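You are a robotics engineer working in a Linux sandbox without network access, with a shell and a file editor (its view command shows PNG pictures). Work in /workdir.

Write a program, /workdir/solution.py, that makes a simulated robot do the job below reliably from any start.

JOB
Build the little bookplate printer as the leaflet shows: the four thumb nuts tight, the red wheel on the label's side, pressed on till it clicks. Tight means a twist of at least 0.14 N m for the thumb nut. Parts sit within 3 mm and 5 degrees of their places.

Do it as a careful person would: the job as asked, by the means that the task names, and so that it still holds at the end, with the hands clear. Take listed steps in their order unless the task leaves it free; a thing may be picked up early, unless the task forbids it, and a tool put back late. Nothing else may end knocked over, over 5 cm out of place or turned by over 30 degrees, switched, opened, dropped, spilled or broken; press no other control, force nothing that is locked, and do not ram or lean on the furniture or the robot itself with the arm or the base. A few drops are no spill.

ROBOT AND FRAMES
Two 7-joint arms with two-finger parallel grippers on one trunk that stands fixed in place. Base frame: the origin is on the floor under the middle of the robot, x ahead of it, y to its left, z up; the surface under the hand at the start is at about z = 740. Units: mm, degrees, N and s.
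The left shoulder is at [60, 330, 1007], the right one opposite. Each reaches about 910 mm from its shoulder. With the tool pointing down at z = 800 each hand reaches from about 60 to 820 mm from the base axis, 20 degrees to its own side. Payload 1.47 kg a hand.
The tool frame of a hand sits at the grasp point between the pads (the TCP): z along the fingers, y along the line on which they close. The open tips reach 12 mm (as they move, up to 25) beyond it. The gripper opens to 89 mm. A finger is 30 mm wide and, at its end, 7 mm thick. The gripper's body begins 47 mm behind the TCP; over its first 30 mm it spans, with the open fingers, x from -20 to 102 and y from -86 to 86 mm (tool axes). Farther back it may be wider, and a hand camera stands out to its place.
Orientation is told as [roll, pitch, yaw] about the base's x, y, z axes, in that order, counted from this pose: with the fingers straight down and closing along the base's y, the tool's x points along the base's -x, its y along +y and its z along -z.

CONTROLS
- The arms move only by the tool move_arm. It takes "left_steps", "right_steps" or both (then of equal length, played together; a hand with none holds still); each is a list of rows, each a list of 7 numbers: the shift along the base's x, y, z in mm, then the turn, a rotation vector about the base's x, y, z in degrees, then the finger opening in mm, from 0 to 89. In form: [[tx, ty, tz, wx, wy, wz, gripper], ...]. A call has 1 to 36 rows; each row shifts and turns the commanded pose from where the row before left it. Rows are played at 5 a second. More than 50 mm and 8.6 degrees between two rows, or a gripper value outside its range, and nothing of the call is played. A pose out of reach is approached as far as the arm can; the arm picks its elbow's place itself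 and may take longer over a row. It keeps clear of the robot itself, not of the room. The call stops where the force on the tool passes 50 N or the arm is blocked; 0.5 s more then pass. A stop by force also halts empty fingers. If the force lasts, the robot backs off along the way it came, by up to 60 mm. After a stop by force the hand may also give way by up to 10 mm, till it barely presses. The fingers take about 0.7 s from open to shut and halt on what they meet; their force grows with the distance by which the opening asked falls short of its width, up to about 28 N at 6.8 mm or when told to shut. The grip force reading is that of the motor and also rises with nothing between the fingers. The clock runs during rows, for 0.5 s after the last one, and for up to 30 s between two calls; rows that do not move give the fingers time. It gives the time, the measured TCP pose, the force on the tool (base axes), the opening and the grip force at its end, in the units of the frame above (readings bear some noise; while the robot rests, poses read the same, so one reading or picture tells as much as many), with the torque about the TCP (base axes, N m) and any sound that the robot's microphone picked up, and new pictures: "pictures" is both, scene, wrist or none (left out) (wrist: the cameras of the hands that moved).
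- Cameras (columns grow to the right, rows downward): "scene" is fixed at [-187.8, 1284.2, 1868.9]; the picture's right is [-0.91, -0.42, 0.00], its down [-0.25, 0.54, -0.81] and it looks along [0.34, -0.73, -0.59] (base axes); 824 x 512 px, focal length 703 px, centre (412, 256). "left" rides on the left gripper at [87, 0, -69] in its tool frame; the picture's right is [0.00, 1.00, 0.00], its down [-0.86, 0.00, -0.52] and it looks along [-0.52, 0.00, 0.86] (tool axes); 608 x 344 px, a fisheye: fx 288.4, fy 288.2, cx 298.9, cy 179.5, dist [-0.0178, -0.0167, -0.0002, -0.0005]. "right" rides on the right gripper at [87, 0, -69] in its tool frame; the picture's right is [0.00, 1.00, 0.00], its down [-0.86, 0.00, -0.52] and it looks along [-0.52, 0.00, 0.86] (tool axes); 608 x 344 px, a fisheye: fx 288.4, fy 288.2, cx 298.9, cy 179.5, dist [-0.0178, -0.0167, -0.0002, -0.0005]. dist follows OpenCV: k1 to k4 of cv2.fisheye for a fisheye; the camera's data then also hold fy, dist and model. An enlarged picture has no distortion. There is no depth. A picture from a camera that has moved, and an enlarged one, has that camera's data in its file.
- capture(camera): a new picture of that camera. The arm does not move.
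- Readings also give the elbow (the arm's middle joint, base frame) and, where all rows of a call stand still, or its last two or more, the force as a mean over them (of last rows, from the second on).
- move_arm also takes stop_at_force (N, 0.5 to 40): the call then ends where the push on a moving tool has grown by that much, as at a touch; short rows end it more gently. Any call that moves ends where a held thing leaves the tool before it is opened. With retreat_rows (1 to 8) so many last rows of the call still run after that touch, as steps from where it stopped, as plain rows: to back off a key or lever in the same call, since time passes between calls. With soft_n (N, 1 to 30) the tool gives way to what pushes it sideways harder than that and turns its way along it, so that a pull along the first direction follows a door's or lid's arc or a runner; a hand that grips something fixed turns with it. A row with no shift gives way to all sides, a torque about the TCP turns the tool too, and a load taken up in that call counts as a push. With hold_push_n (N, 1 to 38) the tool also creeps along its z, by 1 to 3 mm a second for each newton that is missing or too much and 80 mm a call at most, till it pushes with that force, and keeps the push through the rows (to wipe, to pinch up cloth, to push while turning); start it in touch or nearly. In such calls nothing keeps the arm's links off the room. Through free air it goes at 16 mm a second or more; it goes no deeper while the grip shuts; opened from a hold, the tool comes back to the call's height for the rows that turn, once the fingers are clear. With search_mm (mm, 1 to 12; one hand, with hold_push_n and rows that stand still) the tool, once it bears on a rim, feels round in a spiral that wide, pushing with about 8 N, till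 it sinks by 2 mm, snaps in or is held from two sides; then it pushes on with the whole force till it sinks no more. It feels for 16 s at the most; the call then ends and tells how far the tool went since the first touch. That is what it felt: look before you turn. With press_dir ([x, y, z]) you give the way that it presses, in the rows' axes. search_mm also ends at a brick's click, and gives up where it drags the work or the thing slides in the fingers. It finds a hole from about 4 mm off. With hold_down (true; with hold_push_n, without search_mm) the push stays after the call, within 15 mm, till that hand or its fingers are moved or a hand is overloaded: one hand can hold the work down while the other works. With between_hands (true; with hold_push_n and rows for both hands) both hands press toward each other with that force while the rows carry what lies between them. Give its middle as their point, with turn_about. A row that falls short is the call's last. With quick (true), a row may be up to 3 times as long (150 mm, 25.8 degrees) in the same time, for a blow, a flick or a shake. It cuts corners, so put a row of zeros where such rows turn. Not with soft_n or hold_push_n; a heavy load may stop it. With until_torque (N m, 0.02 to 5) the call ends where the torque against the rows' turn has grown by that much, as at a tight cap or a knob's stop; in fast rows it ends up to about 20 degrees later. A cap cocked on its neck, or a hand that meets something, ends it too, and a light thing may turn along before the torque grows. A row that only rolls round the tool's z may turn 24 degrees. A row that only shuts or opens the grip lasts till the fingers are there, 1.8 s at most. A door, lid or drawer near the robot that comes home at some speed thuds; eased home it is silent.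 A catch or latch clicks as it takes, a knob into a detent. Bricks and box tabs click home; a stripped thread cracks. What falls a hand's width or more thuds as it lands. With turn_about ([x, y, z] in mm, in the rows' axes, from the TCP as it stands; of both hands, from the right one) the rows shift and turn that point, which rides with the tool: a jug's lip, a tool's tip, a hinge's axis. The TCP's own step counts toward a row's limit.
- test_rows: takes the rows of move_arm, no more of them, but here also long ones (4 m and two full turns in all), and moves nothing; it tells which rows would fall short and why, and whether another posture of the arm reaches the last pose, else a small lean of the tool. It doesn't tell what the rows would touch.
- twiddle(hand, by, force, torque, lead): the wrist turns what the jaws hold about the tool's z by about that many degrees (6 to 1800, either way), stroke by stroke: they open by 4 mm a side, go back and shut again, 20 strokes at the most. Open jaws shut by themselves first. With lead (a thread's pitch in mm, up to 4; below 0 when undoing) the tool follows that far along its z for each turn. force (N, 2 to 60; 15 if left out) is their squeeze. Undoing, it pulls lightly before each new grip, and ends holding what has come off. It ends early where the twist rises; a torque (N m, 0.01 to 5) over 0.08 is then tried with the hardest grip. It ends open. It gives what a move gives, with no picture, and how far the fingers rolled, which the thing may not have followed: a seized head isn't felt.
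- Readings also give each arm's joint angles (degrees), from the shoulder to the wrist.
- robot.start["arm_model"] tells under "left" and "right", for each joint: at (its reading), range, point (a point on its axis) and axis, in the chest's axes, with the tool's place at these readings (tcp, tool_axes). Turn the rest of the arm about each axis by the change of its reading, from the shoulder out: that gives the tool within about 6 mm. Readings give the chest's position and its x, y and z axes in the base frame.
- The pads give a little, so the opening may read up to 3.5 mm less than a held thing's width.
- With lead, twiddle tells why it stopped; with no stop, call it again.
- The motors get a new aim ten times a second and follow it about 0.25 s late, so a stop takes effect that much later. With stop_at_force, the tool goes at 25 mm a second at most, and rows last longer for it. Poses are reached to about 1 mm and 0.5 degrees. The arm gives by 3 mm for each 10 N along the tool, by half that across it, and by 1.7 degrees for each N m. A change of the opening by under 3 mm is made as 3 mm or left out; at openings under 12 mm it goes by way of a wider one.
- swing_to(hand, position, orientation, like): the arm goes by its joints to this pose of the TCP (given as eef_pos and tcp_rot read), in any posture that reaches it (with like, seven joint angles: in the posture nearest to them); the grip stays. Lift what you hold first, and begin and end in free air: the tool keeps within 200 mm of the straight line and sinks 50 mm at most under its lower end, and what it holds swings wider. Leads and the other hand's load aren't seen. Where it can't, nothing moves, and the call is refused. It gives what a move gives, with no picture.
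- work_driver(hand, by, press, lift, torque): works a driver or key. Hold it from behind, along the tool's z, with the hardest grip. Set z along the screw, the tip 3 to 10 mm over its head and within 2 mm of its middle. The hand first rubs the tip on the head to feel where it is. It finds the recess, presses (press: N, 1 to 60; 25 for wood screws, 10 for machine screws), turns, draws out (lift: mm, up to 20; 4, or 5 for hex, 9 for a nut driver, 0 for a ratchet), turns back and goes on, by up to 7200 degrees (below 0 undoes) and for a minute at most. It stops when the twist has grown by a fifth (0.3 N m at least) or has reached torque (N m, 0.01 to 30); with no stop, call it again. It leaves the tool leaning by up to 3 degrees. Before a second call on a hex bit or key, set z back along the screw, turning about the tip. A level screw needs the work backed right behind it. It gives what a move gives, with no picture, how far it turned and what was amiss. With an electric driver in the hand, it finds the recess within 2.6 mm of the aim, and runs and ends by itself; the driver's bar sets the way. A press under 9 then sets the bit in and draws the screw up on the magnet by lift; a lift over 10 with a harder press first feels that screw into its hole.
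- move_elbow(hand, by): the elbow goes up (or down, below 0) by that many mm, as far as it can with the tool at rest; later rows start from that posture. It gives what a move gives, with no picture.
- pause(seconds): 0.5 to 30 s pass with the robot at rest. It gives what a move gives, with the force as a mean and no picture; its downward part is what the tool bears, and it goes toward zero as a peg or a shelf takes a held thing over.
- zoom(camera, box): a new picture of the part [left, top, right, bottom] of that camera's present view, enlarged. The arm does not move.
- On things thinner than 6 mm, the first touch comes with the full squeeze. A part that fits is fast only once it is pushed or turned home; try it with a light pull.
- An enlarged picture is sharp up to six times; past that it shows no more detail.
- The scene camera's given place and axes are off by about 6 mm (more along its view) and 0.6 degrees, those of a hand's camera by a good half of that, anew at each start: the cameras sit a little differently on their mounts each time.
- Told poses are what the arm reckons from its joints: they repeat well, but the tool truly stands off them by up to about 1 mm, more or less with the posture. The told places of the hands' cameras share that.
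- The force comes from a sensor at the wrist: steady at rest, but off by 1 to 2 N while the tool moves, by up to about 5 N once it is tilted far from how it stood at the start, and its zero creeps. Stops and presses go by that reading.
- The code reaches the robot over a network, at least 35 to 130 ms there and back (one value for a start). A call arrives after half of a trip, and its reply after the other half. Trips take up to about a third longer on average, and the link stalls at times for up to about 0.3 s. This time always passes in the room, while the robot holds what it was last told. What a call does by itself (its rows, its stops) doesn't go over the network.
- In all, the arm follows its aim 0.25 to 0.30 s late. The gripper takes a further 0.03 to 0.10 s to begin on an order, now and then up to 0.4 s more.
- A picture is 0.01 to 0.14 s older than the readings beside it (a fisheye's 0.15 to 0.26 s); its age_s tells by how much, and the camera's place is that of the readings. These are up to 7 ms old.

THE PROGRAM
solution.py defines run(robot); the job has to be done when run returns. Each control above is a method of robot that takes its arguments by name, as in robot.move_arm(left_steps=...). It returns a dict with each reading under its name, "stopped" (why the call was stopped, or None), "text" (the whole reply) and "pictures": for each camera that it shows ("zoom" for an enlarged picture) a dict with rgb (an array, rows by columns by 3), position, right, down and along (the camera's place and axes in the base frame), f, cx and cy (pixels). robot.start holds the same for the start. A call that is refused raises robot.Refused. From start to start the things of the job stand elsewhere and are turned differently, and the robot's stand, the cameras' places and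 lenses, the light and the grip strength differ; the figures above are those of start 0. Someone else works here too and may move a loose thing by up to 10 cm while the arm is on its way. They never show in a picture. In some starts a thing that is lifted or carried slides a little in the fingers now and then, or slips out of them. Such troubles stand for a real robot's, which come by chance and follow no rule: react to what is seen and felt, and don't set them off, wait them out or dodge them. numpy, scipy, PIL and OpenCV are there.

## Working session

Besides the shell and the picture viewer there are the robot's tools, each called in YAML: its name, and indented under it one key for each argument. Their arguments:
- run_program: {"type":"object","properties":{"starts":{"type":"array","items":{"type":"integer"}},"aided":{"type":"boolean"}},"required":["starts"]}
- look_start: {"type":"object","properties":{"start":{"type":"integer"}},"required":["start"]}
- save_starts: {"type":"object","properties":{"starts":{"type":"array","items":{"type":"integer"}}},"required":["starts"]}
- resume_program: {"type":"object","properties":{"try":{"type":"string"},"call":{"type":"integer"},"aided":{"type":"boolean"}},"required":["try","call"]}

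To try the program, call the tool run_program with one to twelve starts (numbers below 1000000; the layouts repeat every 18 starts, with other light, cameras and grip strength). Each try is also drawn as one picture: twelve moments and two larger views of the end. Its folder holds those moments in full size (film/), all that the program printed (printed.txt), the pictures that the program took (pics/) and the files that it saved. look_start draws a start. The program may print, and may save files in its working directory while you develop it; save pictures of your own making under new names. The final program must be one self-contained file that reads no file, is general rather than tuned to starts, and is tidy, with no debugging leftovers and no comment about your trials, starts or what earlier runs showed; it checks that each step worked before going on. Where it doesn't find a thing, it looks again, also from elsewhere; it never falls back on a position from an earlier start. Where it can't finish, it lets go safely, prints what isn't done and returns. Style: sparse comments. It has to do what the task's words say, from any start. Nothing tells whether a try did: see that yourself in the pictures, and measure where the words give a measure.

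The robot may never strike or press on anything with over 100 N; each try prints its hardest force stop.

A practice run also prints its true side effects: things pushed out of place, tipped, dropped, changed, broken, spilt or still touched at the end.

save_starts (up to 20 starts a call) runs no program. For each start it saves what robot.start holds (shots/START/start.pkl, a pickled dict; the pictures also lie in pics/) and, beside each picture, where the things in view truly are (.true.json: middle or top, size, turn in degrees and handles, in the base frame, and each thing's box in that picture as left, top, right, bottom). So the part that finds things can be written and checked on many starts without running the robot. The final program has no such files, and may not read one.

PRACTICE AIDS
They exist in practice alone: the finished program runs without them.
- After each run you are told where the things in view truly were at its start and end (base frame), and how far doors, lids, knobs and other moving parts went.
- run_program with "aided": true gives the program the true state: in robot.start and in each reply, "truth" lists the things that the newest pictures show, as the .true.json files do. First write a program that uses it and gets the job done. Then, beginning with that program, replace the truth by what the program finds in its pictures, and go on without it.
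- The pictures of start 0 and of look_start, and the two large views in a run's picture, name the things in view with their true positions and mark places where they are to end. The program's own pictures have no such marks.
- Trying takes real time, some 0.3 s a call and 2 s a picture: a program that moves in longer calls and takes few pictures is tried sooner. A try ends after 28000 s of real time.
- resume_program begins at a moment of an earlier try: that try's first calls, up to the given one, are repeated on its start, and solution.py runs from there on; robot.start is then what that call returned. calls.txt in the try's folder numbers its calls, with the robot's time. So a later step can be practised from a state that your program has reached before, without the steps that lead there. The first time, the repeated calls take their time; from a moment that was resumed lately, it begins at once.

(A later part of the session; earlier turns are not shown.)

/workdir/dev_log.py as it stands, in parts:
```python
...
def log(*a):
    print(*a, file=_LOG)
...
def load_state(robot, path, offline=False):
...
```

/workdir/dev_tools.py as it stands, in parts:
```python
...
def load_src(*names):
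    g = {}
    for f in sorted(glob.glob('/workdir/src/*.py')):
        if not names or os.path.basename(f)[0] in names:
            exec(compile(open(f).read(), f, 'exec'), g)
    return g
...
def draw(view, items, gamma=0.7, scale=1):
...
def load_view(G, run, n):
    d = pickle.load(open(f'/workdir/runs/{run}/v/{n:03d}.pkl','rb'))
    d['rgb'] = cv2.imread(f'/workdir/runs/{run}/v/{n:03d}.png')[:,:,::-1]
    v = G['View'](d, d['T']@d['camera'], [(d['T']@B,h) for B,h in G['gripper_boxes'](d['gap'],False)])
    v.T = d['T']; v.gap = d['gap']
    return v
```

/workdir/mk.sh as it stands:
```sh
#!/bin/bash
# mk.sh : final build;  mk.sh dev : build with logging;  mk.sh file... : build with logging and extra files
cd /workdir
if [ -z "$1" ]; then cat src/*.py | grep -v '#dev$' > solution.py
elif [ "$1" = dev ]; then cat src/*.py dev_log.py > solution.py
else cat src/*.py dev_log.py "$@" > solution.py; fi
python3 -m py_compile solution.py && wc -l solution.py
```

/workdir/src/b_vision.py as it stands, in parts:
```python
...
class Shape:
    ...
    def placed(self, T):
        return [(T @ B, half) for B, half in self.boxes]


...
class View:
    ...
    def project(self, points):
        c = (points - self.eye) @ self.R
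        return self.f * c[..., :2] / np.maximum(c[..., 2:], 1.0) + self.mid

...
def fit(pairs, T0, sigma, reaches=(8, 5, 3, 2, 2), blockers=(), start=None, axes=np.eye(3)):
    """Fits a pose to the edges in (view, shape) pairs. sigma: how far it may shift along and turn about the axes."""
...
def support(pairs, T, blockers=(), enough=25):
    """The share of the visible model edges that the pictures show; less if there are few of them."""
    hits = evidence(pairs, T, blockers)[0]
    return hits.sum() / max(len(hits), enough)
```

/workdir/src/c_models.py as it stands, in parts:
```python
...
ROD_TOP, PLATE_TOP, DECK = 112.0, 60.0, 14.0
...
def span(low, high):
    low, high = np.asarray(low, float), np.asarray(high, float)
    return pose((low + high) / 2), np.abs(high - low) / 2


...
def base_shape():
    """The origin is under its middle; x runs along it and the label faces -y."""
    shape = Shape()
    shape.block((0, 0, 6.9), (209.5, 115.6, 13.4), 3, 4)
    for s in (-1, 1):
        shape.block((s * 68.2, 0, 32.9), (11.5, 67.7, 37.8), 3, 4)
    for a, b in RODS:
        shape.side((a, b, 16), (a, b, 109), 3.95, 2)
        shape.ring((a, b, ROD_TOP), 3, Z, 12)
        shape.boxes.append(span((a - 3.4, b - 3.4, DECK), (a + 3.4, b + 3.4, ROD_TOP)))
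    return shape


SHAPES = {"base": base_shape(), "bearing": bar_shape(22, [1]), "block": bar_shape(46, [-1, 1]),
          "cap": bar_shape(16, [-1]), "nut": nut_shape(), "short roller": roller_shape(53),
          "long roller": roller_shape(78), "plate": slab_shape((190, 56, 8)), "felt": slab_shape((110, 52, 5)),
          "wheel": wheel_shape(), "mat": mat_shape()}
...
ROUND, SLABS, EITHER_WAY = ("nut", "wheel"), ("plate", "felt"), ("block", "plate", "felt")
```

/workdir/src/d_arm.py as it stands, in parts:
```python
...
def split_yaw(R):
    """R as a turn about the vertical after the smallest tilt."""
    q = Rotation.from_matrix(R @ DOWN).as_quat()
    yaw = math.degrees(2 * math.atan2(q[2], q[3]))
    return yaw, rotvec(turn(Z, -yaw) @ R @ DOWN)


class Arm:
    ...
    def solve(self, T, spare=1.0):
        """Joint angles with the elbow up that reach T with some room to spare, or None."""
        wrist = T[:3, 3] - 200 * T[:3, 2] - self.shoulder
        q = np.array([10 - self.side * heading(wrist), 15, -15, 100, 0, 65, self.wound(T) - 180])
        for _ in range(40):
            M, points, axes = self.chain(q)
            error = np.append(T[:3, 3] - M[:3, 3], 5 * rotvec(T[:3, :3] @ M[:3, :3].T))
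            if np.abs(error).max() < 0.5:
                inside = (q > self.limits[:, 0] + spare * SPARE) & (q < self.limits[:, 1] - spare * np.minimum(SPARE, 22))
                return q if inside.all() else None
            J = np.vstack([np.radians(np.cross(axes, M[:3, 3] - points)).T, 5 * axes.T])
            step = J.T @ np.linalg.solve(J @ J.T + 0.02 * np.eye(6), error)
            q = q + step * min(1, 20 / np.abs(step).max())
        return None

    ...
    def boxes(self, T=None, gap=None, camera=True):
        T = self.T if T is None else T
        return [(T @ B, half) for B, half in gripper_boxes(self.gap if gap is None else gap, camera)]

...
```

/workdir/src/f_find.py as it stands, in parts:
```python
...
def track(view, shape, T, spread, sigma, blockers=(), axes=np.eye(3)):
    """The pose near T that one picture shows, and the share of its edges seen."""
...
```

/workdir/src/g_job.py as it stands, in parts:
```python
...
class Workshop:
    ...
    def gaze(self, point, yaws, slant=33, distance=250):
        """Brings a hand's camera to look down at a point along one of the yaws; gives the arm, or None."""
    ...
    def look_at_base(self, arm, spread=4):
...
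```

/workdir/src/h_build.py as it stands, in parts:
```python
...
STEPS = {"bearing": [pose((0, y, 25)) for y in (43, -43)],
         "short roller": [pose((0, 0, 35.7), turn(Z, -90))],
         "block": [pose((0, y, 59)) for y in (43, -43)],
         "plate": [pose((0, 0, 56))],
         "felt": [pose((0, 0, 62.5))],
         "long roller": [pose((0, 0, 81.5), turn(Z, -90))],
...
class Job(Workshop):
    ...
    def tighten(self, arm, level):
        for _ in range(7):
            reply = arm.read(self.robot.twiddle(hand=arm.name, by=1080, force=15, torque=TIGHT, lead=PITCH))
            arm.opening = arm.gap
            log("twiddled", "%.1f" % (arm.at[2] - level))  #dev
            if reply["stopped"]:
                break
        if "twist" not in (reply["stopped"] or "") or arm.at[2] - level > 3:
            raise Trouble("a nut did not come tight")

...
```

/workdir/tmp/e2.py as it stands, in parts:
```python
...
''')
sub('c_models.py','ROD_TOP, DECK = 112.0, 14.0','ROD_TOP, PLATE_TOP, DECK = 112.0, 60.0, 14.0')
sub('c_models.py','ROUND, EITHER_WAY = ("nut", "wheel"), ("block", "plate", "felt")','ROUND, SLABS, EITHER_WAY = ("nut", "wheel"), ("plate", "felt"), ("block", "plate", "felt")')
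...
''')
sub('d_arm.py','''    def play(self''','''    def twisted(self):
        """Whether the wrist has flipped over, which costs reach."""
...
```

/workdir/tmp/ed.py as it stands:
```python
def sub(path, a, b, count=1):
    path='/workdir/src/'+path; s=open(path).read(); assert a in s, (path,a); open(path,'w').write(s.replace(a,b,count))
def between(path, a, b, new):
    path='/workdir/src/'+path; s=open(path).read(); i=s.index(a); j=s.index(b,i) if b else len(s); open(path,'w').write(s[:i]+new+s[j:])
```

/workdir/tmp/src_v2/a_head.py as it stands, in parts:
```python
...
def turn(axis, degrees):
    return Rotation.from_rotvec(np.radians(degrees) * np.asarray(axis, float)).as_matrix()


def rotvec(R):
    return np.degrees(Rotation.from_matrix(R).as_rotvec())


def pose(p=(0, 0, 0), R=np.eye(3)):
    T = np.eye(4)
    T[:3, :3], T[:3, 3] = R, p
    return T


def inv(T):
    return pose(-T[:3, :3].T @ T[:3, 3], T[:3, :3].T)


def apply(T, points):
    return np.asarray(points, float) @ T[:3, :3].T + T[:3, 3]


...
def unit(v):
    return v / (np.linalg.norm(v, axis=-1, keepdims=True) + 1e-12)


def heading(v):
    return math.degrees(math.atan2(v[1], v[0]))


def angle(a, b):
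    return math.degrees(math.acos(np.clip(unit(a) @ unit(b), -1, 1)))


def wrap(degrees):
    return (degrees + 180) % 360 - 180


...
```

```bash
cd /workdir && cat > tmp/t9.py <<'E'
import sys,re,time; sys.path[:0]=['/workdir']
from dev_tools import *
G=load_src(); G['log']=print; globals().update(G)
np.set_printoptions(precision=2,suppress=True,linewidth=200)
V='-v' in sys.argv
for run in [a for a in sys.argv[1:] if a[0]!='-']:
    last=None; built=[]; kind=None; rows=[]
    for l in open(f'runs/{run}/log.txt'):
        m=re.match(r'  view (\d+) (\w+)',l)
        if m: last=int(m[1]); hand=m[2]
        if l.startswith('====='): kind=l[6:].strip()
        if l.startswith('STATE'): built.append((kind,STEPS[kind][[k for k,_ in built].count(kind)]))
        if l.startswith('base [') and kind:
            p,r=[np.array(x.split(),float) for x in re.findall(r'\[(.*?)\]',l)]
            base=pose([*p[:2],749],turn(Z,r[2])); v=load_view(G,run,last)
            bl=[b for a,P in built for b in SHAPES[a].placed(base@P)]
            T=fit([(v,SHAPES['base'])],base,(10,10,1.5,.6,.6,5),(5,3,2,2,2),bl)
            s=support([(v,SHAPES['base'])],T,bl)
            up=T[:3,2]; R=turn(unit(np.cross(up,Z)),angle(up,Z)); piv=apply(v.T,(0,0,15))
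            C=pose(piv-R@piv,R)@T
            w=v.T[:3,:3].T@rotvec(R)
            rows.append((hand=='left',*p[:2],*C[:3,3],*w,r[2],heading(C[:3,0])))
            if V: print(kind.ljust(12),last,hand.ljust(5),'yaw %4.0f'%wrap(split_yaw(v.T[:3,:3])[0]-r[2]),p[:2],C[:3,3],w,'%.2f'%s)
    a=np.array(rows); print('==',run,'old',a[:,1:3].mean(0),a[:,1:3].std(0),'new',a[:,3:6].mean(0),a[:,3:6].std(0),'yaw',a[:,9:].std(0))
    for h in (1,0):
        b=a[a[:,0]==h]; print('    ','left ' if h else 'right',len(b),b[:,1:3].mean(0),b[:,3:6].mean(0),'tilt',b[:,6:9].mean(0),b[:,6:9].std(0))
E
python3 tmp/t9.py 022_start15 -v; python3 tmp/t9.py 022_start12 022_start13 022_start0 022_start2 022_start8 021_start1 021_start6 021_start9 021_start16
```

```text
bearing      31 right yaw   -0 [643.7  -73.27] [643.6  -73.52 748.9 ] [ 0.05 -0.11  0.  ] 0.69
bearing      33 right yaw   -0 [643.66 -73.39] [643.59 -73.73 748.95] [ 0.05 -0.15 -0.  ] 0.87
bearing      36 left  yaw  180 [643.48 -72.64] [643.82 -73.48 749.27] [0.2  0.41 0.  ] 0.75
bearing      38 left  yaw  180 [643.56 -72.35] [643.74 -73.32 749.11] [ 0.09  0.46 -0.  ] 0.88
short roller 41 right yaw  -90 [644.27 -74.09] [643.76 -74.02 748.14] [ 0.02 -0.23 -0.  ] 0.79
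short roller 43 right yaw  -90 [644.47 -73.77] [643.8  -73.68 748.06] [ 0.02 -0.26  0.  ] 0.89
block        46 left  yaw -180 [643.56 -72.45] [643.27 -73.65 748.77] [-0.16  0.55 -0.04] 0.60
block        48 left  yaw -180 [643.36 -72.06] [643.09 -73.28 748.74] [-0.15  0.57 -0.04] 0.56
block        50 left  yaw -180 [643.41 -71.86] [643.16 -73.21 748.76] [-0.16  0.63 -0.04] 0.59
block        63 right yaw    0 [643.87 -72.42] [643.57 -73.02 749.2 ] [ 0.18 -0.2   0.  ] 0.67
block        65 right yaw   -0 [643.73 -72.7 ] [643.93 -73.03 749.03] [-0.1  -0.15 -0.  ] 0.76
block        68 left  yaw -180 [643.57 -71.46] [643.97 -72.58 749.1 ] [ 0.24  0.43 -0.  ] 0.65
block        70 left  yaw -180 [643.77 -71.54] [644.04 -72.55 749.46] [0.22 0.3  0.  ] 0.65
block        72 left  yaw  180 [643.53 -70.93] [644.17 -71.96 748.8 ] [0.3  0.39 0.  ] 0.67
block        85 left  yaw -180 [643.57 -70.84] [644.09 -71.73 749.17] [ 0.29  0.34 -0.  ] 0.65
block        87 left  yaw  180 [643.61 -70.96] [643.67 -72.01 749.18] [0.03 0.46 0.  ] 0.76
plate        90 right yaw   -1 [643.87 -72.5 ] [643.91 -72.31 748.79] [-0.02  0.11 -0.  ] 0.65
plate        92 right yaw   -0 [643.78 -71.96] [643.9  -71.99 748.31] [-0.09  0.13  0.01] 0.66
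felt         95 right yaw   -0 [643.48 -71.93] [643.7  -70.9  747.92] [-0.1   0.61 -0.  ] 0.80
felt         97 right yaw    0 [643.8  -72.26] [644.03 -72.18 748.7 ] [-0.15  0.05  0.  ] 0.85
long roller  100 right yaw  -90 [644.37 -72.26] [643.82 -72.31 748.15] [-0.07 -0.23  0.  ] 0.74
long roller  102 right yaw  -90 [644.55 -72.49] [643.8  -72.49 748.38] [-0.02 -0.32  0.  ] 0.80
cap          105 right yaw   -0 [643.83 -72.34] [643.35 -72.48 748.98] [ 0.28 -0.06  0.07] 0.55
cap          107 right yaw    0 [643.82 -72.35] [643.76 -72.62 748.6 ] [ 0.04 -0.2   0.01] 0.82
cap          121 left  yaw -180 [643.65 -70.99] [643.93 -71.84 748.87] [ 0.24  0.38 -0.  ] 0.65
cap          123 left  yaw -180 [643.77 -70.87] [643.72 -71.85 748.21] [0.03 0.4  0.  ] 0.63
cap          125 left  yaw -180 [643.87 -70.61] [643.88 -71.43 748.42] [0.08 0.35 0.  ] 0.63
cap          138 left  yaw -180 [643.71 -70.31] [643.82 -71.18 748.6 ] [0.11 0.38 0.  ] 0.66
cap          140 left  yaw  180 [643.72 -70.39] [643.81 -71.13 748.31] [ 0.12  0.32 -0.  ] 0.65
cap          142 left  yaw  180 [643.45 -69.89] [643.66 -70.79 748.48] [ 0.16  0.36 -0.  ] 0.81
nut          145 right yaw  -75 [643.88 -71.64] [644.57 -71.57 748.2 ] [-0.11  0.42  0.  ] 0.87
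nut          148 left  yaw -120 [643.43 -70.79] [643.91 -71.06 748.72] [0.02 0.56 0.  ] 0.92
nut          153 right yaw  -75 [643.68 -71.11] [644.56 -71.24 748.34] [-0.2   0.44  0.  ] 0.88
nut          156 left  yaw -120 [643.61 -71.02] [643.94 -70.97 749.02] [ 0.11  0.36 -0.  ] 0.81
wheel        161 right yaw  -84 [644.1  -71.51] [643.94 -71.46 748.58] [ 0.07 -0.18  0.01] 0.67
== 022_start15 old [643.76 -71.83] [0.29 0.99] new [643.81 -72.3  748.69] [0.3  0.93 0.38] yaw [0.12 0.09]
     left  18 [643.59 -71.22] [643.76 -72.11 748.83] tilt [ 0.1   0.43 -0.01] [0.14 0.09 0.02]
     right 17 [643.93 -72.47] [643.86 -72.5  748.54] tilt [-0.01 -0.02  0.01] [0.12 0.27 0.02]
== 022_start12 old [645.93  54.3 ] [0.54 0.79] new [646.22  53.86 748.92] [0.39 0.73 0.36] yaw [0.29 0.16]
     left  20 [645.63  54.63] [646.03  53.99 748.87] tilt [0.16 0.45 0.  ] [0.1  0.18 0.  ]
     right 9 [646.6   53.57] [646.63  53.57 749.05] tilt [ 0.04  0.04 -0.02] [0.27 0.07 0.06]
== 022_start13 old [585.21  89.73] [0.52 0.31] new [585.35  89.68 749.15] [0.46 0.3  0.68] yaw [0.11 0.1 ]
     left  19 [584.95  89.84] [585.12  89.68 748.94] tilt [0.07 0.19 0.  ] [0.11 0.23 0.  ]
     right 7 [585.92  89.43] [585.98  89.67 749.73] tilt [ 0.04  0.18 -0.  ] [0.13 0.05 0.  ]
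== 022_start0 old [534.89 -59.97] [0.33 0.32] new [535.03 -60.1  748.53] [0.39 0.36 0.62] yaw [0.11 0.11]
     left  18 [534.98 -60.02] [535.21 -60.19 748.78] tilt [ 0.13  0.14 -0.  ] [0.11 0.2  0.  ]
     right 7 [534.67 -59.83] [534.54 -59.88 747.9 ] tilt [-0.08 -0.12 -0.01] [0.09 0.06 0.02]
== 022_start2 old [593.64 -59.43] [0.41 0.64] new [593.79 -59.58 748.64] [0.38 0.53 0.44] yaw [0.18 0.15]
     left  14 [593.9  -58.94] [593.99 -59.5  748.83] tilt [0.02 0.29 0.  ] [0.12 0.21 0.  ]
     right 12 [593.35 -60.  ] [593.55 -59.68 748.43] tilt [-0.06  0.19  0.  ] [0.16 0.28 0.01]
== 022_start8 old [502.15  27.78] [0.24 0.5 ] new [502.23  27.71 748.79] [0.27 0.75 0.32] yaw [0.15 0.11]
     left  19 [502.11  27.6 ] [502.24  27.38 748.85] tilt [ 0.03  0.16 -0.  ] [0.14 0.2  0.  ]
     right 6 [502.28  28.37] [502.19  28.76 748.62] tilt [ 0.11  0.1  -0.  ] [0.07 0.18 0.  ]
== 021_start1 old [535.01 -60.01] [0.41 0.29] new [535.12 -60.11 748.45] [0.29 0.41 0.38] yaw [0.26 0.18]
     left  18 [534.83 -60.07] [535.04 -60.2  748.4 ] tilt [0.14 0.14 0.  ] [0.11 0.22 0.03]
     right 7 [535.47 -59.86] [535.31 -59.86 748.57] tilt [-0.   -0.14 -0.03] [0.05 0.12 0.07]
== 021_start6 old [546.59 -88.7 ] [0.36 0.55] new [546.78 -88.92 749.2 ] [0.29 0.49 0.56] yaw [0.18 0.2 ]
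     left  15 [546.51 -88.51] [546.85 -88.94 749.41] tilt [0.13 0.3  0.01] [0.16 0.18 0.02]
     right 10 [546.7  -88.98] [546.67 -88.9  748.88] tilt [ 0.05  0.06 -0.01] [0.05 0.19 0.03]
== 021_start9 old [463.46 -31.88] [0.33 0.27] new [463.47 -31.71 748.91] [0.36 0.34 0.37] yaw [0.13 0.11]
     left  12 [463.5  -31.84] [463.53 -31.81 748.97] tilt [ 0.03 -0.02 -0.  ] [0.14 0.17 0.  ]
     right 13 [463.43 -31.91] [463.42 -31.62 748.86] tilt [ 0.03  0.19 -0.  ] [0.09 0.19 0.01]
== 021_start16 old [634.69  89.79] [0.24 0.22] new [634.86  89.67 748.64] [0.33 0.33 0.55] yaw [0.12 0.11]
     left  12 [634.64  89.81] [634.76  89.63 748.76] tilt [0.08 0.08 0.  ] [0.07 0.16 0.  ]
     right 2 [635.04  89.65] [635.49  89.93 747.94] tilt [0.04 0.25 0.01] [0.01 0.01 0.  ]
```

```bash
cd /workdir && grep STATE runs/022_start12/log.txt runs/022_start13/log.txt | grep -E "felt|roller|cap" ; cat > tmp/callno.py <<'E'
import sys,re
run,tag=sys.argv[1:3]
t=float([l for l in open(f'/workdir/runs/{run}/log.txt') if l.startswith('STATE '+tag)][0].split()[-1])
L=[l.split() for l in open(f'/workdir/runs/{run}/calls.txt')]
i=max(k for k,l in enumerate(L) if float(l[1])<=t+0.05)
while i+1<len(L) and L[i+1][3]=='zoom': i+=1
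print(L[i])
E
python3 tmp/callno.py 022_start13 long_roller1; python3 tmp/callno.py 022_start12 block2;  python3 tmp/callno.py 022_start12 long_roller1
cat > tmp/x1.py <<'E'

def run(robot):
    job = load_state(robot, "/workdir/runs/022_start12/state_long_roller1.pkl")
    for slant, dist in ((20, 260), (33, 250)):
      for rel in (0, 45, 90, 135, 180, -90):
        arm = job.gaze(apply(job.base, (0, 0, 60)), [heading(job.base[:3, 0]) + rel], slant, dist)
        if not arm: continue
        view = job.look_at_base(arm)
        out = []
        for k in SLABS:
            bl = [b for a, P in job.built + [("base", np.eye(4))] if a != k for b in SHAPES[a].placed(job.base @ P)]
            T, s = track(view, SHAPES[k], job.base @ STEPS[k][0], (3, 3, 0, 0, 0, 1.5), (5, 5, .1, .05, .05, 4), bl)
            out += [k, (inv(job.base) @ T)[:2, 3], round(s, 2)]
        log("MEASURE", slant, rel, arm.name, view.number, *out)
E
./mk.sh tmp/x1.py
```

```text
runs/022_start12/log.txt:STATE short_roller1 clock 390.9
runs/022_start12/log.txt:STATE felt1 clock 506.3
runs/022_start12/log.txt:STATE long_roller1 clock 530.9
runs/022_start12/log.txt:STATE cap1 clock 569.1
runs/022_start12/log.txt:STATE cap2 clock 756.5
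runs/022_start13/log.txt:STATE short_roller1 clock 182.3
runs/022_start13/log.txt:STATE felt1 clock 304.5
runs/022_start13/log.txt:STATE long_roller1 clock 332.9
runs/022_start13/log.txt:STATE cap1 clock 354.0
runs/022_start13/log.txt:STATE cap2 clock 394.6
['183', '333.5', 's', 'zoom']
['254', '456.3', 's', 'zoom']
['300', '531.6', 's', 'zoom']
1808 solution.py
```

resume_program:
  try: "022_start12"
  call: 300

```text
start 12: the program ran to its end; ended at 602 s after 23 calls; force stops 0; side effects: none; picture: runs/024_start12/film.png
truly, at the start (base frame, mm): printer base middle [685.0, 40.0, 805.0], turned -90.0 degrees; lower bearing middle [740.0, 283.0, 760.0], turned 108.0 degrees; lower bearing middle [725.0, 403.0, 760.0], turned 173.0 degrees; side block middle [519.0, 332.0, 772.0], turned 172.0 degrees; side block middle [571.0, 135.0, 772.0], turned 158.0 degrees; bearing cap middle [658.0, 394.0, 757.0], turned -94.0 degrees; bearing cap middle [528.0, 482.0, 754.0], turned 151.0 degrees; short roller middle [700.0, -200.0, 767.0], turned -90.0 degrees; long roller middle [687.0, -125.0, 767.0], turned -90.0 degrees; bed plate middle [545.0, -220.0, 761.0], turned -90.0 degrees; felt pad middle [538.0, 40.0, 759.0], turned -90.0 degrees; thumb nut middle [625.0, 280.0, 755.0], turned 16.0 degrees; thumb nut middle [629.0, 192.0, 755.0], turned 2.0 degrees; thumb nut middle [672.0, 242.0, 755.0], turned -124.0 degrees; thumb nut middle [540.0, 424.0, 755.0], turned 179.0 degrees; hand wheel middle [713.0, -263.0, 763.0], turned -168.0 degrees
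truly, at the end (base frame, mm): printer base middle [647.0, 54.0, 805.0], turned -90.0 degrees; lower bearing middle [689.0, 54.0, 774.0], turned 90.0 degrees; lower bearing middle [603.0, 54.0, 774.0], turned 90.0 degrees; side block middle [689.0, 54.0, 808.0], turned 90.0 degrees; side block middle [603.0, 54.0, 808.0], turned -90.0 degrees; bearing cap middle [658.0, 394.0, 757.0], turned -94.0 degrees; bearing cap middle [528.0, 483.0, 754.0], turned 151.0 degrees; short roller middle [647.0, 54.0, 785.0], turned -90.0 degrees; long roller middle [635.0, 54.0, 830.0], turned -90.0 degrees; bed plate middle [647.0, 56.0, 805.0], turned -91.0 degrees; felt pad middle [647.0, 52.0, 811.0], turned -90.0 degrees; thumb nut middle [625.0, 280.0, 755.0], turned 16.0 degrees; thumb nut middle [629.0, 192.0, 755.0], turned 2.0 degrees; thumb nut middle [672.0, 242.0, 755.0], turned -124.0 degrees; thumb nut middle [540.0, 424.0, 755.0], turned 179.0 degrees; hand wheel middle [713.0, -263.0, 763.0], turned -168.0 degrees
```

```bash
cd /workdir && grep -E "MEASURE|^base" runs/024_start12/log.txt; python3 - <<'E'
import cv2,glob,numpy as np
fs=sorted(glob.glob('/workdir/runs/024_start12/v/*.png'))[:6]
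ims=[cv2.resize(cv2.imread(f),None,fx=.6,fy=.6) for f in fs]
H=max(i.shape[0] for i in ims);W=max(i.shape[1] for i in ims)
ims=[cv2.copyMakeBorder(i,0,H-i.shape[0],0,W-i.shape[1],0) for i in ims]
while len(ims)%3: ims.append(ims[0]*0)
cv2.imwrite('/workdir/tmp/o.png',np.vstack([np.hstack(ims[k:k+3]) for k in range(0,len(ims),3)]))
E
```

```text
base [645.83  53.16 749.04] [ -0.05  -0.01 -90.09] 0.91
MEASURE 20 0 left 1 plate [-3.06  0.22] 0.9 felt [1.53 0.02] 0.83
base [646.02  54.94 748.73] [  0.04   0.1  -90.21] 0.88
MEASURE 20 135 left 2 plate [-1.92  0.27] 0.73 felt [1.03 0.34] 0.97
base [645.68  54.3  748.95] [  0.07   0.09 -90.13] 0.87
MEASURE 20 180 left 3 plate [-2.39  0.1 ] 0.99 felt [0.56 0.17] 0.84
base [645.17  53.84 749.05] [ -0.07   0.04 -90.05] 0.81
MEASURE 20 -90 left 4 plate [-2.39 -0.12] 0.79 felt [ 1.47 -0.05] 0.98
base [645.91  52.9  749.06] [ -0.09  -0.05 -90.  ] 0.89
MEASURE 33 0 left 5 plate [-2.02  0.18] 0.98 felt [ 0.7  -0.04] 0.74
base [645.97  53.66 749.14] [ -0.04   0.05 -90.1 ] 0.80
MEASURE 33 45 right 6 plate [-3.13  0.75] 0.7 felt [1.81 0.66] 0.91
base [646.46  53.31 748.85] [  0.07  -0.06 -90.05] 0.79
MEASURE 33 90 right 7 plate [-2.11 -0.33] 0.84 felt [ 1.24 -0.1 ] 0.96
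base [645.71  54.38 749.  ] [ -0.03   0.1  -90.14] 0.74
MEASURE 33 135 left 8 plate [-3.4  2. ] 0.79 felt [0.48 0.47] 0.84
base [645.6   54.51 748.96] [  0.07   0.09 -90.17] 0.85
MEASURE 33 180 left 9 plate [-2.06  0.16] 0.87 felt [0.51 0.3 ] 0.97
```

View /workdir/tmp/o.png

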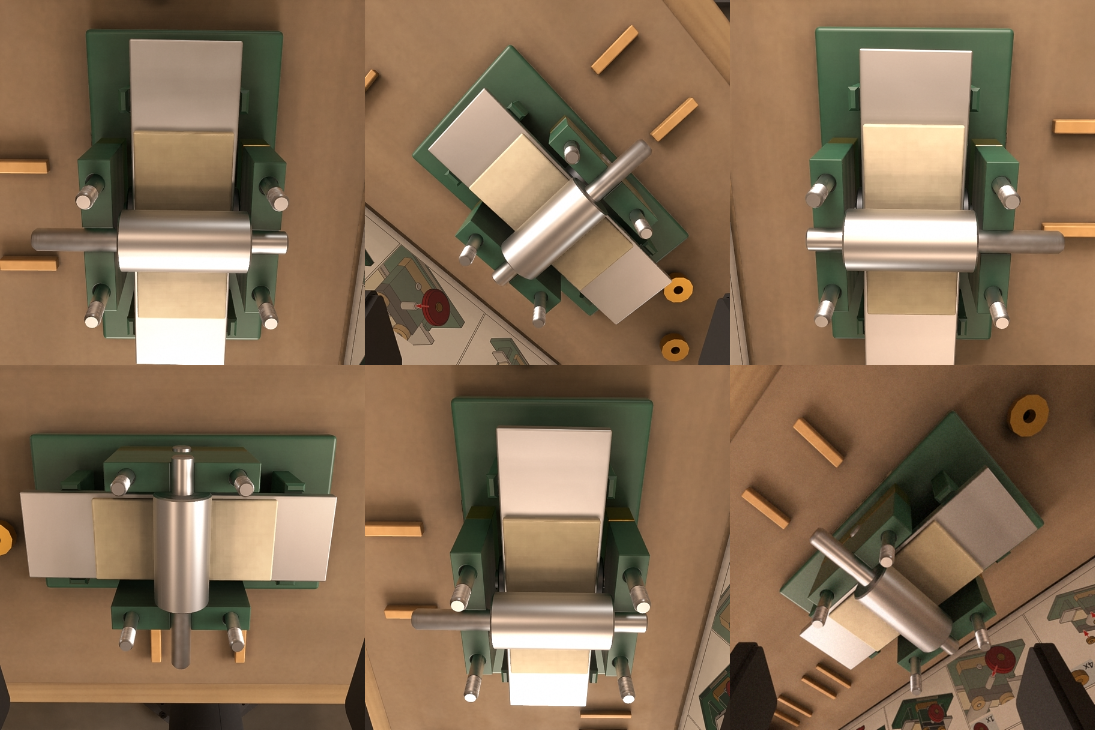

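```bash
cd /workdir && grep -B1 -m3 "^base" runs/022_start13/log.txt | cut -c1-100; cat > tmp/t5.py <<'E'
import sys,re,time; sys.path[:0]=['/workdir']
from dev_tools import *
G=load_src(); G['log']=print; globals().update(G)
np.set_printoptions(precision=2,suppress=True,linewidth=200)
run='022_start13'; ims=[]; k=0
for l in open(f'runs/{run}/log.txt'):
    m=re.match(r'  view (\d+) (\w+)',l)
    if m: last=int(m[1])
    if l.startswith('base ['):
        k+=1
        if k not in (1,3,7): continue
        p,r=[np.array(x.split(),float) for x in re.findall(r'\[(.*?)\]',l)]
        base=pose([*p[:2],749],turn(Z,r[2])); v=load_view(G,run,last)
        im=draw(v,[(SHAPES['base'],base)],0.6,3)
        for s in (-1,1):
            c=((v.project(apply(base,(s*68,0,50)))+.5)*3).astype(int)
            im2=cv2.copyMakeBorder(im,400,400,400,400,0)
            ims.append(cv2.resize(im2[c[1]+100:c[1]+700,c[0]+50:c[0]+750],(560,480)))
cv2.imwrite('tmp/o.png',np.vstack([np.hstack(ims[0::2]),np.hstack(ims[1::2])]))
E
python3 tmp/t5.py
```

```text
  view 13 left [433.8  86.3 919.8] 88.8
base [584.94  90.28 749.04] [  0.05  -0.03 -89.91] 0.82
--
  view 15 left [627.1  90.3 912.4] 15.8
base [585.04  89.78 749.  ] [  0.03   0.01 -89.86] 0.90
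--
  view 17 left [628.7  91.8 915.9] 29.7
base [584.99  89.85 748.88] [  0.03   0.05 -89.93] 0.91
```

View /workdir/tmp/o.png

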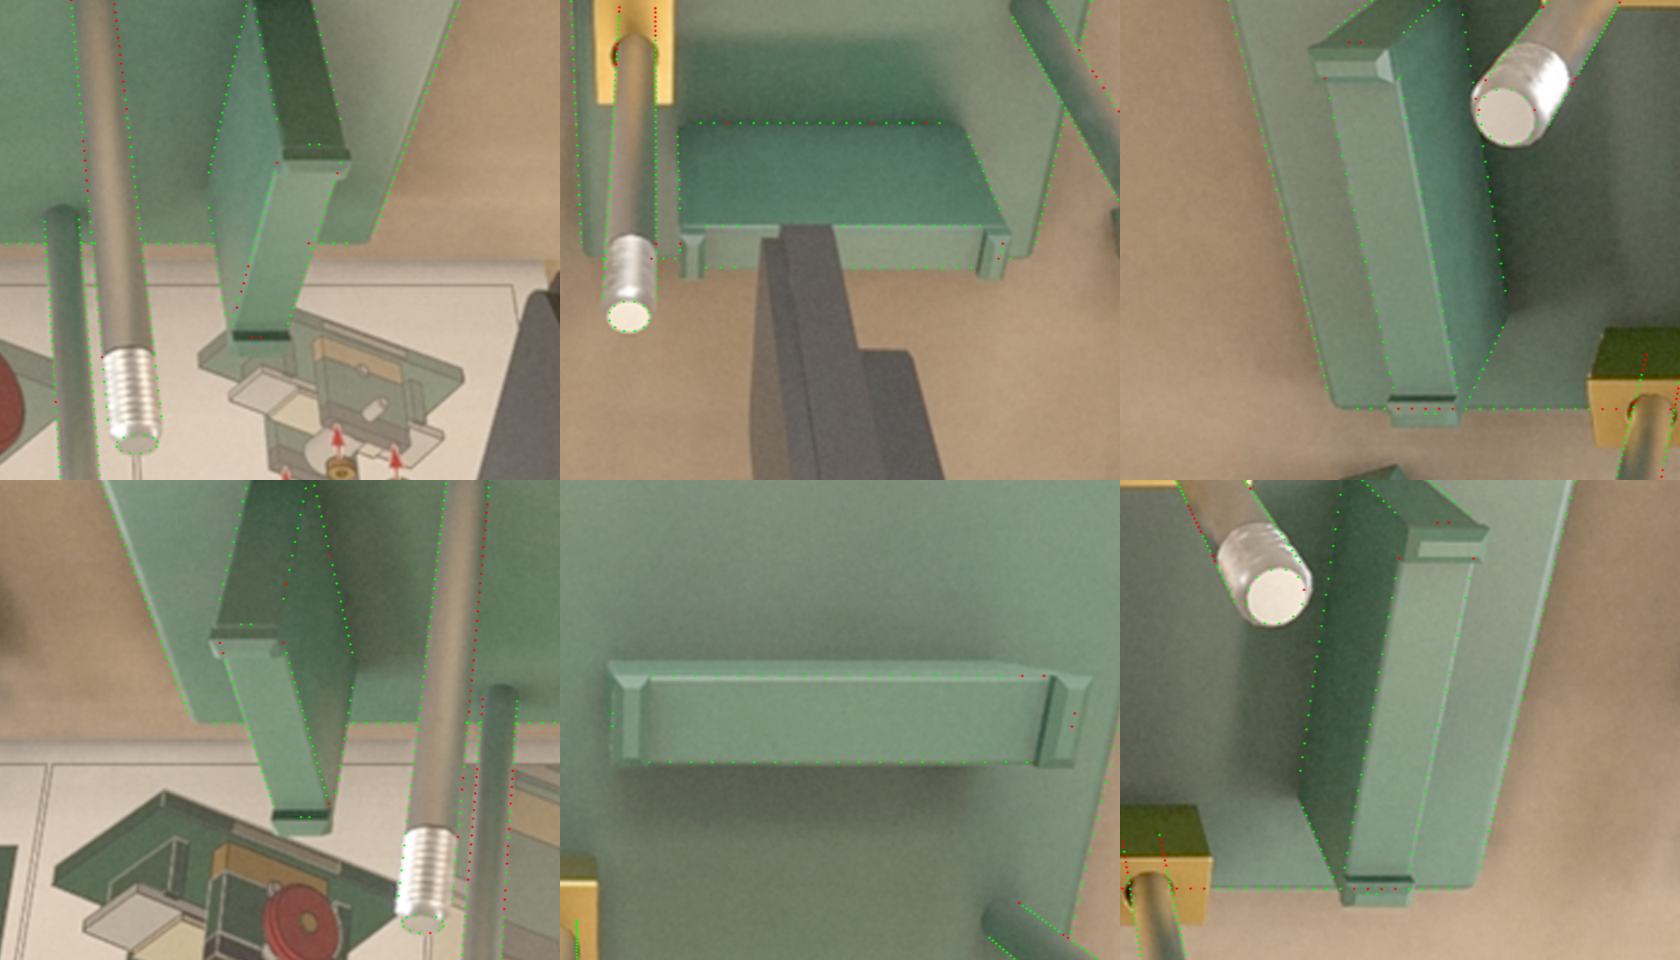

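```bash
cd /workdir && for r in 021_start1 021_start6 021_start9 022_start0 022_start12 022_start13 022_start15 022_start2 022_start8; do echo $r $(grep -E "^nut touch|^twiddled|^in hand nut|^TROUBLE|^found in" runs/$r/log.txt | sed -E 's/nut touch \[.* (\S+) *\]/| touch \1/; s/twiddled//; s/in hand nut \[.*\] \[.*/ /; s/found in place.*/FOUND/' | cut -c1-40 | tr '\n' ' ' | cut -c1-400); done; n=$(grep -n "nut did not" runs/022_start13/log.txt | head -1 | cut -d: -f1); sed -n "$((n-22)),$((n))p" runs/022_start13/log.txt | cut -c1-420
```

```text
021_start1 TROUBLE the cap slipped out of the finge TROUBLE the fingers missed the nut | touch 7.17 4.3 1.4 0.5 | touch 7.49 4.1 1.6 0.8 | touch 8. 4.6 1.5 1.2 | touch 7.43 4.3 1.3 0.5
021_start6 TROUBLE the bearing is not where it was TROUBLE the block slipped out of the fin | touch 9.17 5.0 1.4 0.6 | touch 9.01 4.7 0.2 -1.4 | touch 8.37 4.7 1.3 0.4 | touch 8.42 2.8 -1.4 -2.0
021_start9 | touch 8. 3.9 0.8 | touch 8.49 5.4 2.1 2.2 | touch 8.04 4.9 2.3 1.5 | touch 7.79 5.1 1.8 2.1
022_start0 | touch 8.12 5.4 2.7 2.6 | touch 8.18 5.6 3.4 3.4 TROUBLE a nut did not come tight FOUND | touch -1.2 -1.4 | touch 7.81 3.6 1.2 0.2 | touch 8.16 4.9 2.6 2.5 TROUBLE no wheel could be taken up
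022_start12 TROUBLE the cap does not go in | touch 7.97 3.3 -0.2 -0.8 | touch 8.27 3.1 -0.5 -2.5 | touch 8.18 3.8 1.1 0.6 | touch 7.96 3.3 -0.3 -0.9
022_start13 | touch 7.99 4.8 1.6 1.3 | touch 8.11 5.2 2.0 | touch 8.33 5.9 3.3 3.0 TROUBLE a nut did not come tight FOUND | touch 0.09 -0.0 | touch 7.98 5.5 2.5 1.9
022_start15 TROUBLE the block does not go in TROUBLE the block does not go in TROUBLE the cap slipped out of the finge TROUBLE the cap does not go in | touch 7.86 4.1 1.7 1.1 | touch 8.04 4.2 2.9 2.6 | touch 7.96 3.7 0.9 -0.2 | touch 12.86 4.8 2.7 2.0
022_start2 | touch 8.2 4.5 1.7 1.0 | touch 7.7 4.6 2.0 1.3 | touch 7.8 4.3 1.4 0.3 | touch 7.81 4.9 1.2 0.7 TROUBLE no wheel could be taken up TROUBLE no wheel could be taken up TROUBLE no wheel could be taken up TROUBLE no wheel could be taken up TROUBLE no wheel could be taken up TROUBLE no wheel could be taken up TROUBLE no wheel could be taken up TROUBLE no wheel could be taken up
022_start8 | touch 7.86 4.9 1.9 1.1 | touch 8.19 5.3 2.5 2.3 | touch 8.18 4.7 3.4 2.4 TROUBLE the arm did not get there TROUBLE the arm did not get there TROUBLE the arm did not get there TROUBLE the arm did not get there TROUBLE the arm did not get there TROUBLE the arm did not get there TROUBLE the arm did not get there TROUBLE the arm did not get there
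  view 75 left [623.3 411.9 846.4] 39.3
   settle nut 1.11/0.95f 0.26/0.51f
look nut [623.14 411.85 757.5 ] [ 0.35 -0.6   0.  ] [ 0.  0. -0.] 0.95 True
    742.4 l [623.1 411.5 801.8] yaw -29.9 [0.3 0. ] F [ 0.7 -1.2 -0.2] M [0.18 0.11 0.  ] gap 39.3 q [  8  32 -18 104  13  46 133] 
    744.0 l [623.1 412.4 777.4] yaw -30.0 [-0.1 -0.2] F [ 0.5 -0.6 -0.2] M [0.09 0.07 0.  ] gap 39.3 q [  7  34 -18 104  15  44 132] 
    745.4 l [623.2 412.4 777.6] yaw -30.0 [-0.1 -0.2] F [ 0.7 -0.7 -0.2] M [0.08 0.08 0.  ] gap 25.7 q [  7  34 -18 104  15  44 132] 
    747.1 l [623.7 412.1 805.8] yaw -30.0 [-0.1 -0.2] F [ 0.7 -0.8 -0.6] M [ 0.12  0.1  -0.01] gap 25.7 q [  8  32 -19 104  14  47 133] 
travel left [628.21  60.36 897.6 ] cost 8 top 906
    752.9 l [627.2  61.2 897.6] yaw 165.1 [-0.  -0.1] F [ 0.8 -0.9 -0.4] M [0.13 0.11 0.  ] gap 25.7 q [ 13  36  17  80 -11  66  16] 
  view 76 left [627.2  61.2 897.6] 25.7
base [584.18  89.92 748.96] [ -0.07  -0.01 -89.94] 0.88
  view 77 left [627.2  61.2 897.6] 25.7
in hand nut [-0.06 -0.09 -0.53] [-0.33  0.02  0.  ] 0.86
    754.7 l [628.   60.1 892.3] yaw 165.1 [-0.2  0.4] F [ 0.6 -0.7 -0.4] M [0.11 0.08 0.  ] gap 25.7 q [ 13  36  17  81 -11  64  17] 
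    756.2 l [628.1  59.9 883.4] yaw 165.1 [-0.3  0.3] F [ 0.9 -0.6  0.5] M [0.07 0.1  0.02] gap 25.1 q [ 14  36  16  82 -11  64  17] stopped in row 4 (left hand): the force on the tool changed by as much as was asked; the commanded pose now lies on the row's line, as far along as the tool got
nut touch [0.73 0.2  8.33]
    818.4 l [627.7  60.3 881. ] yaw -15.6 [-0.1 -0.8] F [ 0.8 -0.9 -0.2] M [0.13 0.12 0.  ] gap 38.3 q [  -2   41   39   82  -27   66 -155] fingers rolled: 1080.0 | strokes: 7
twiddled 5.9
    878.3 l [628.4  60.3 878.4] yaw -25.7 [-0.7 -0.5] F [ 0.8 -0.6  0.1] M [0.09 0.12 0.  ] gap 37.3 q [  -3   42   39   82  -27   66 -166] fingers rolled: 910.0 | strokes: 6
twiddled 3.3
    902.7 l [628.1  60.9 878.1] yaw 40.6 [-1.1  0.3] F [ 0.9 -0.8  0. ] M [0.12 0.14 0.  ] gap 36.3 q [   5   38   28   83  -18   63 -104] fingers rolled: 140.0 | strokes: 3 | stopped: the twist at the wrist rose to the torque asked for
twiddled 3.0
TROUBLE a nut did not come tight
```

```bash
cd /workdir && cat > tmp/e.py <<'E'
import sys; sys.path.insert(0,'/workdir/tmp')
from ed import *
# lugs
sub('c_models.py','''        shape.boxes.append(span((a - 3.4, b - 3.4, DECK), (a + 3.4, b + 3.4, ROD_TOP)))
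''','''        shape.boxes.append(span((a - 3.4, b - 3.4, DECK), (a + 3.4, b + 3.4, ROD_TOP)))
        shape.boxes.append((pose((68.2 * np.sign(a), 31.8 * np.sign(b), 54)), np.array([5.7, 2.1, 2])))
''')
# reach near the trunk
sub('d_arm.py','''        q = np.array([10 - self.side * heading(wrist)''','''        if np.linalg.norm(wrist + self.shoulder * [0, 2, 0]) < 120 + 110 * spare or wrist[0] < 130 * spare > self.side * -wrist[1]:
            return None
        q = np.array([10 - self.side * heading(wrist)''')
E
grep -n "SUPPORTS" src/*.py; grep -n "rolled" tmp/exp*.py | head -3
```

```text
src/e_plan.py:143:SUPPORTS = [grasp_family(Y, -Z, 68, (-36,), (0, -15, 15, -30, 30), (-s * 68,), -36) for s in (-1, 1)]
src/h_build.py:120:        options = [(grasp.cost + taking[0], arm, grasp, taking[1]) for grasp in SUPPORTS[end] for arm in self.arms
```

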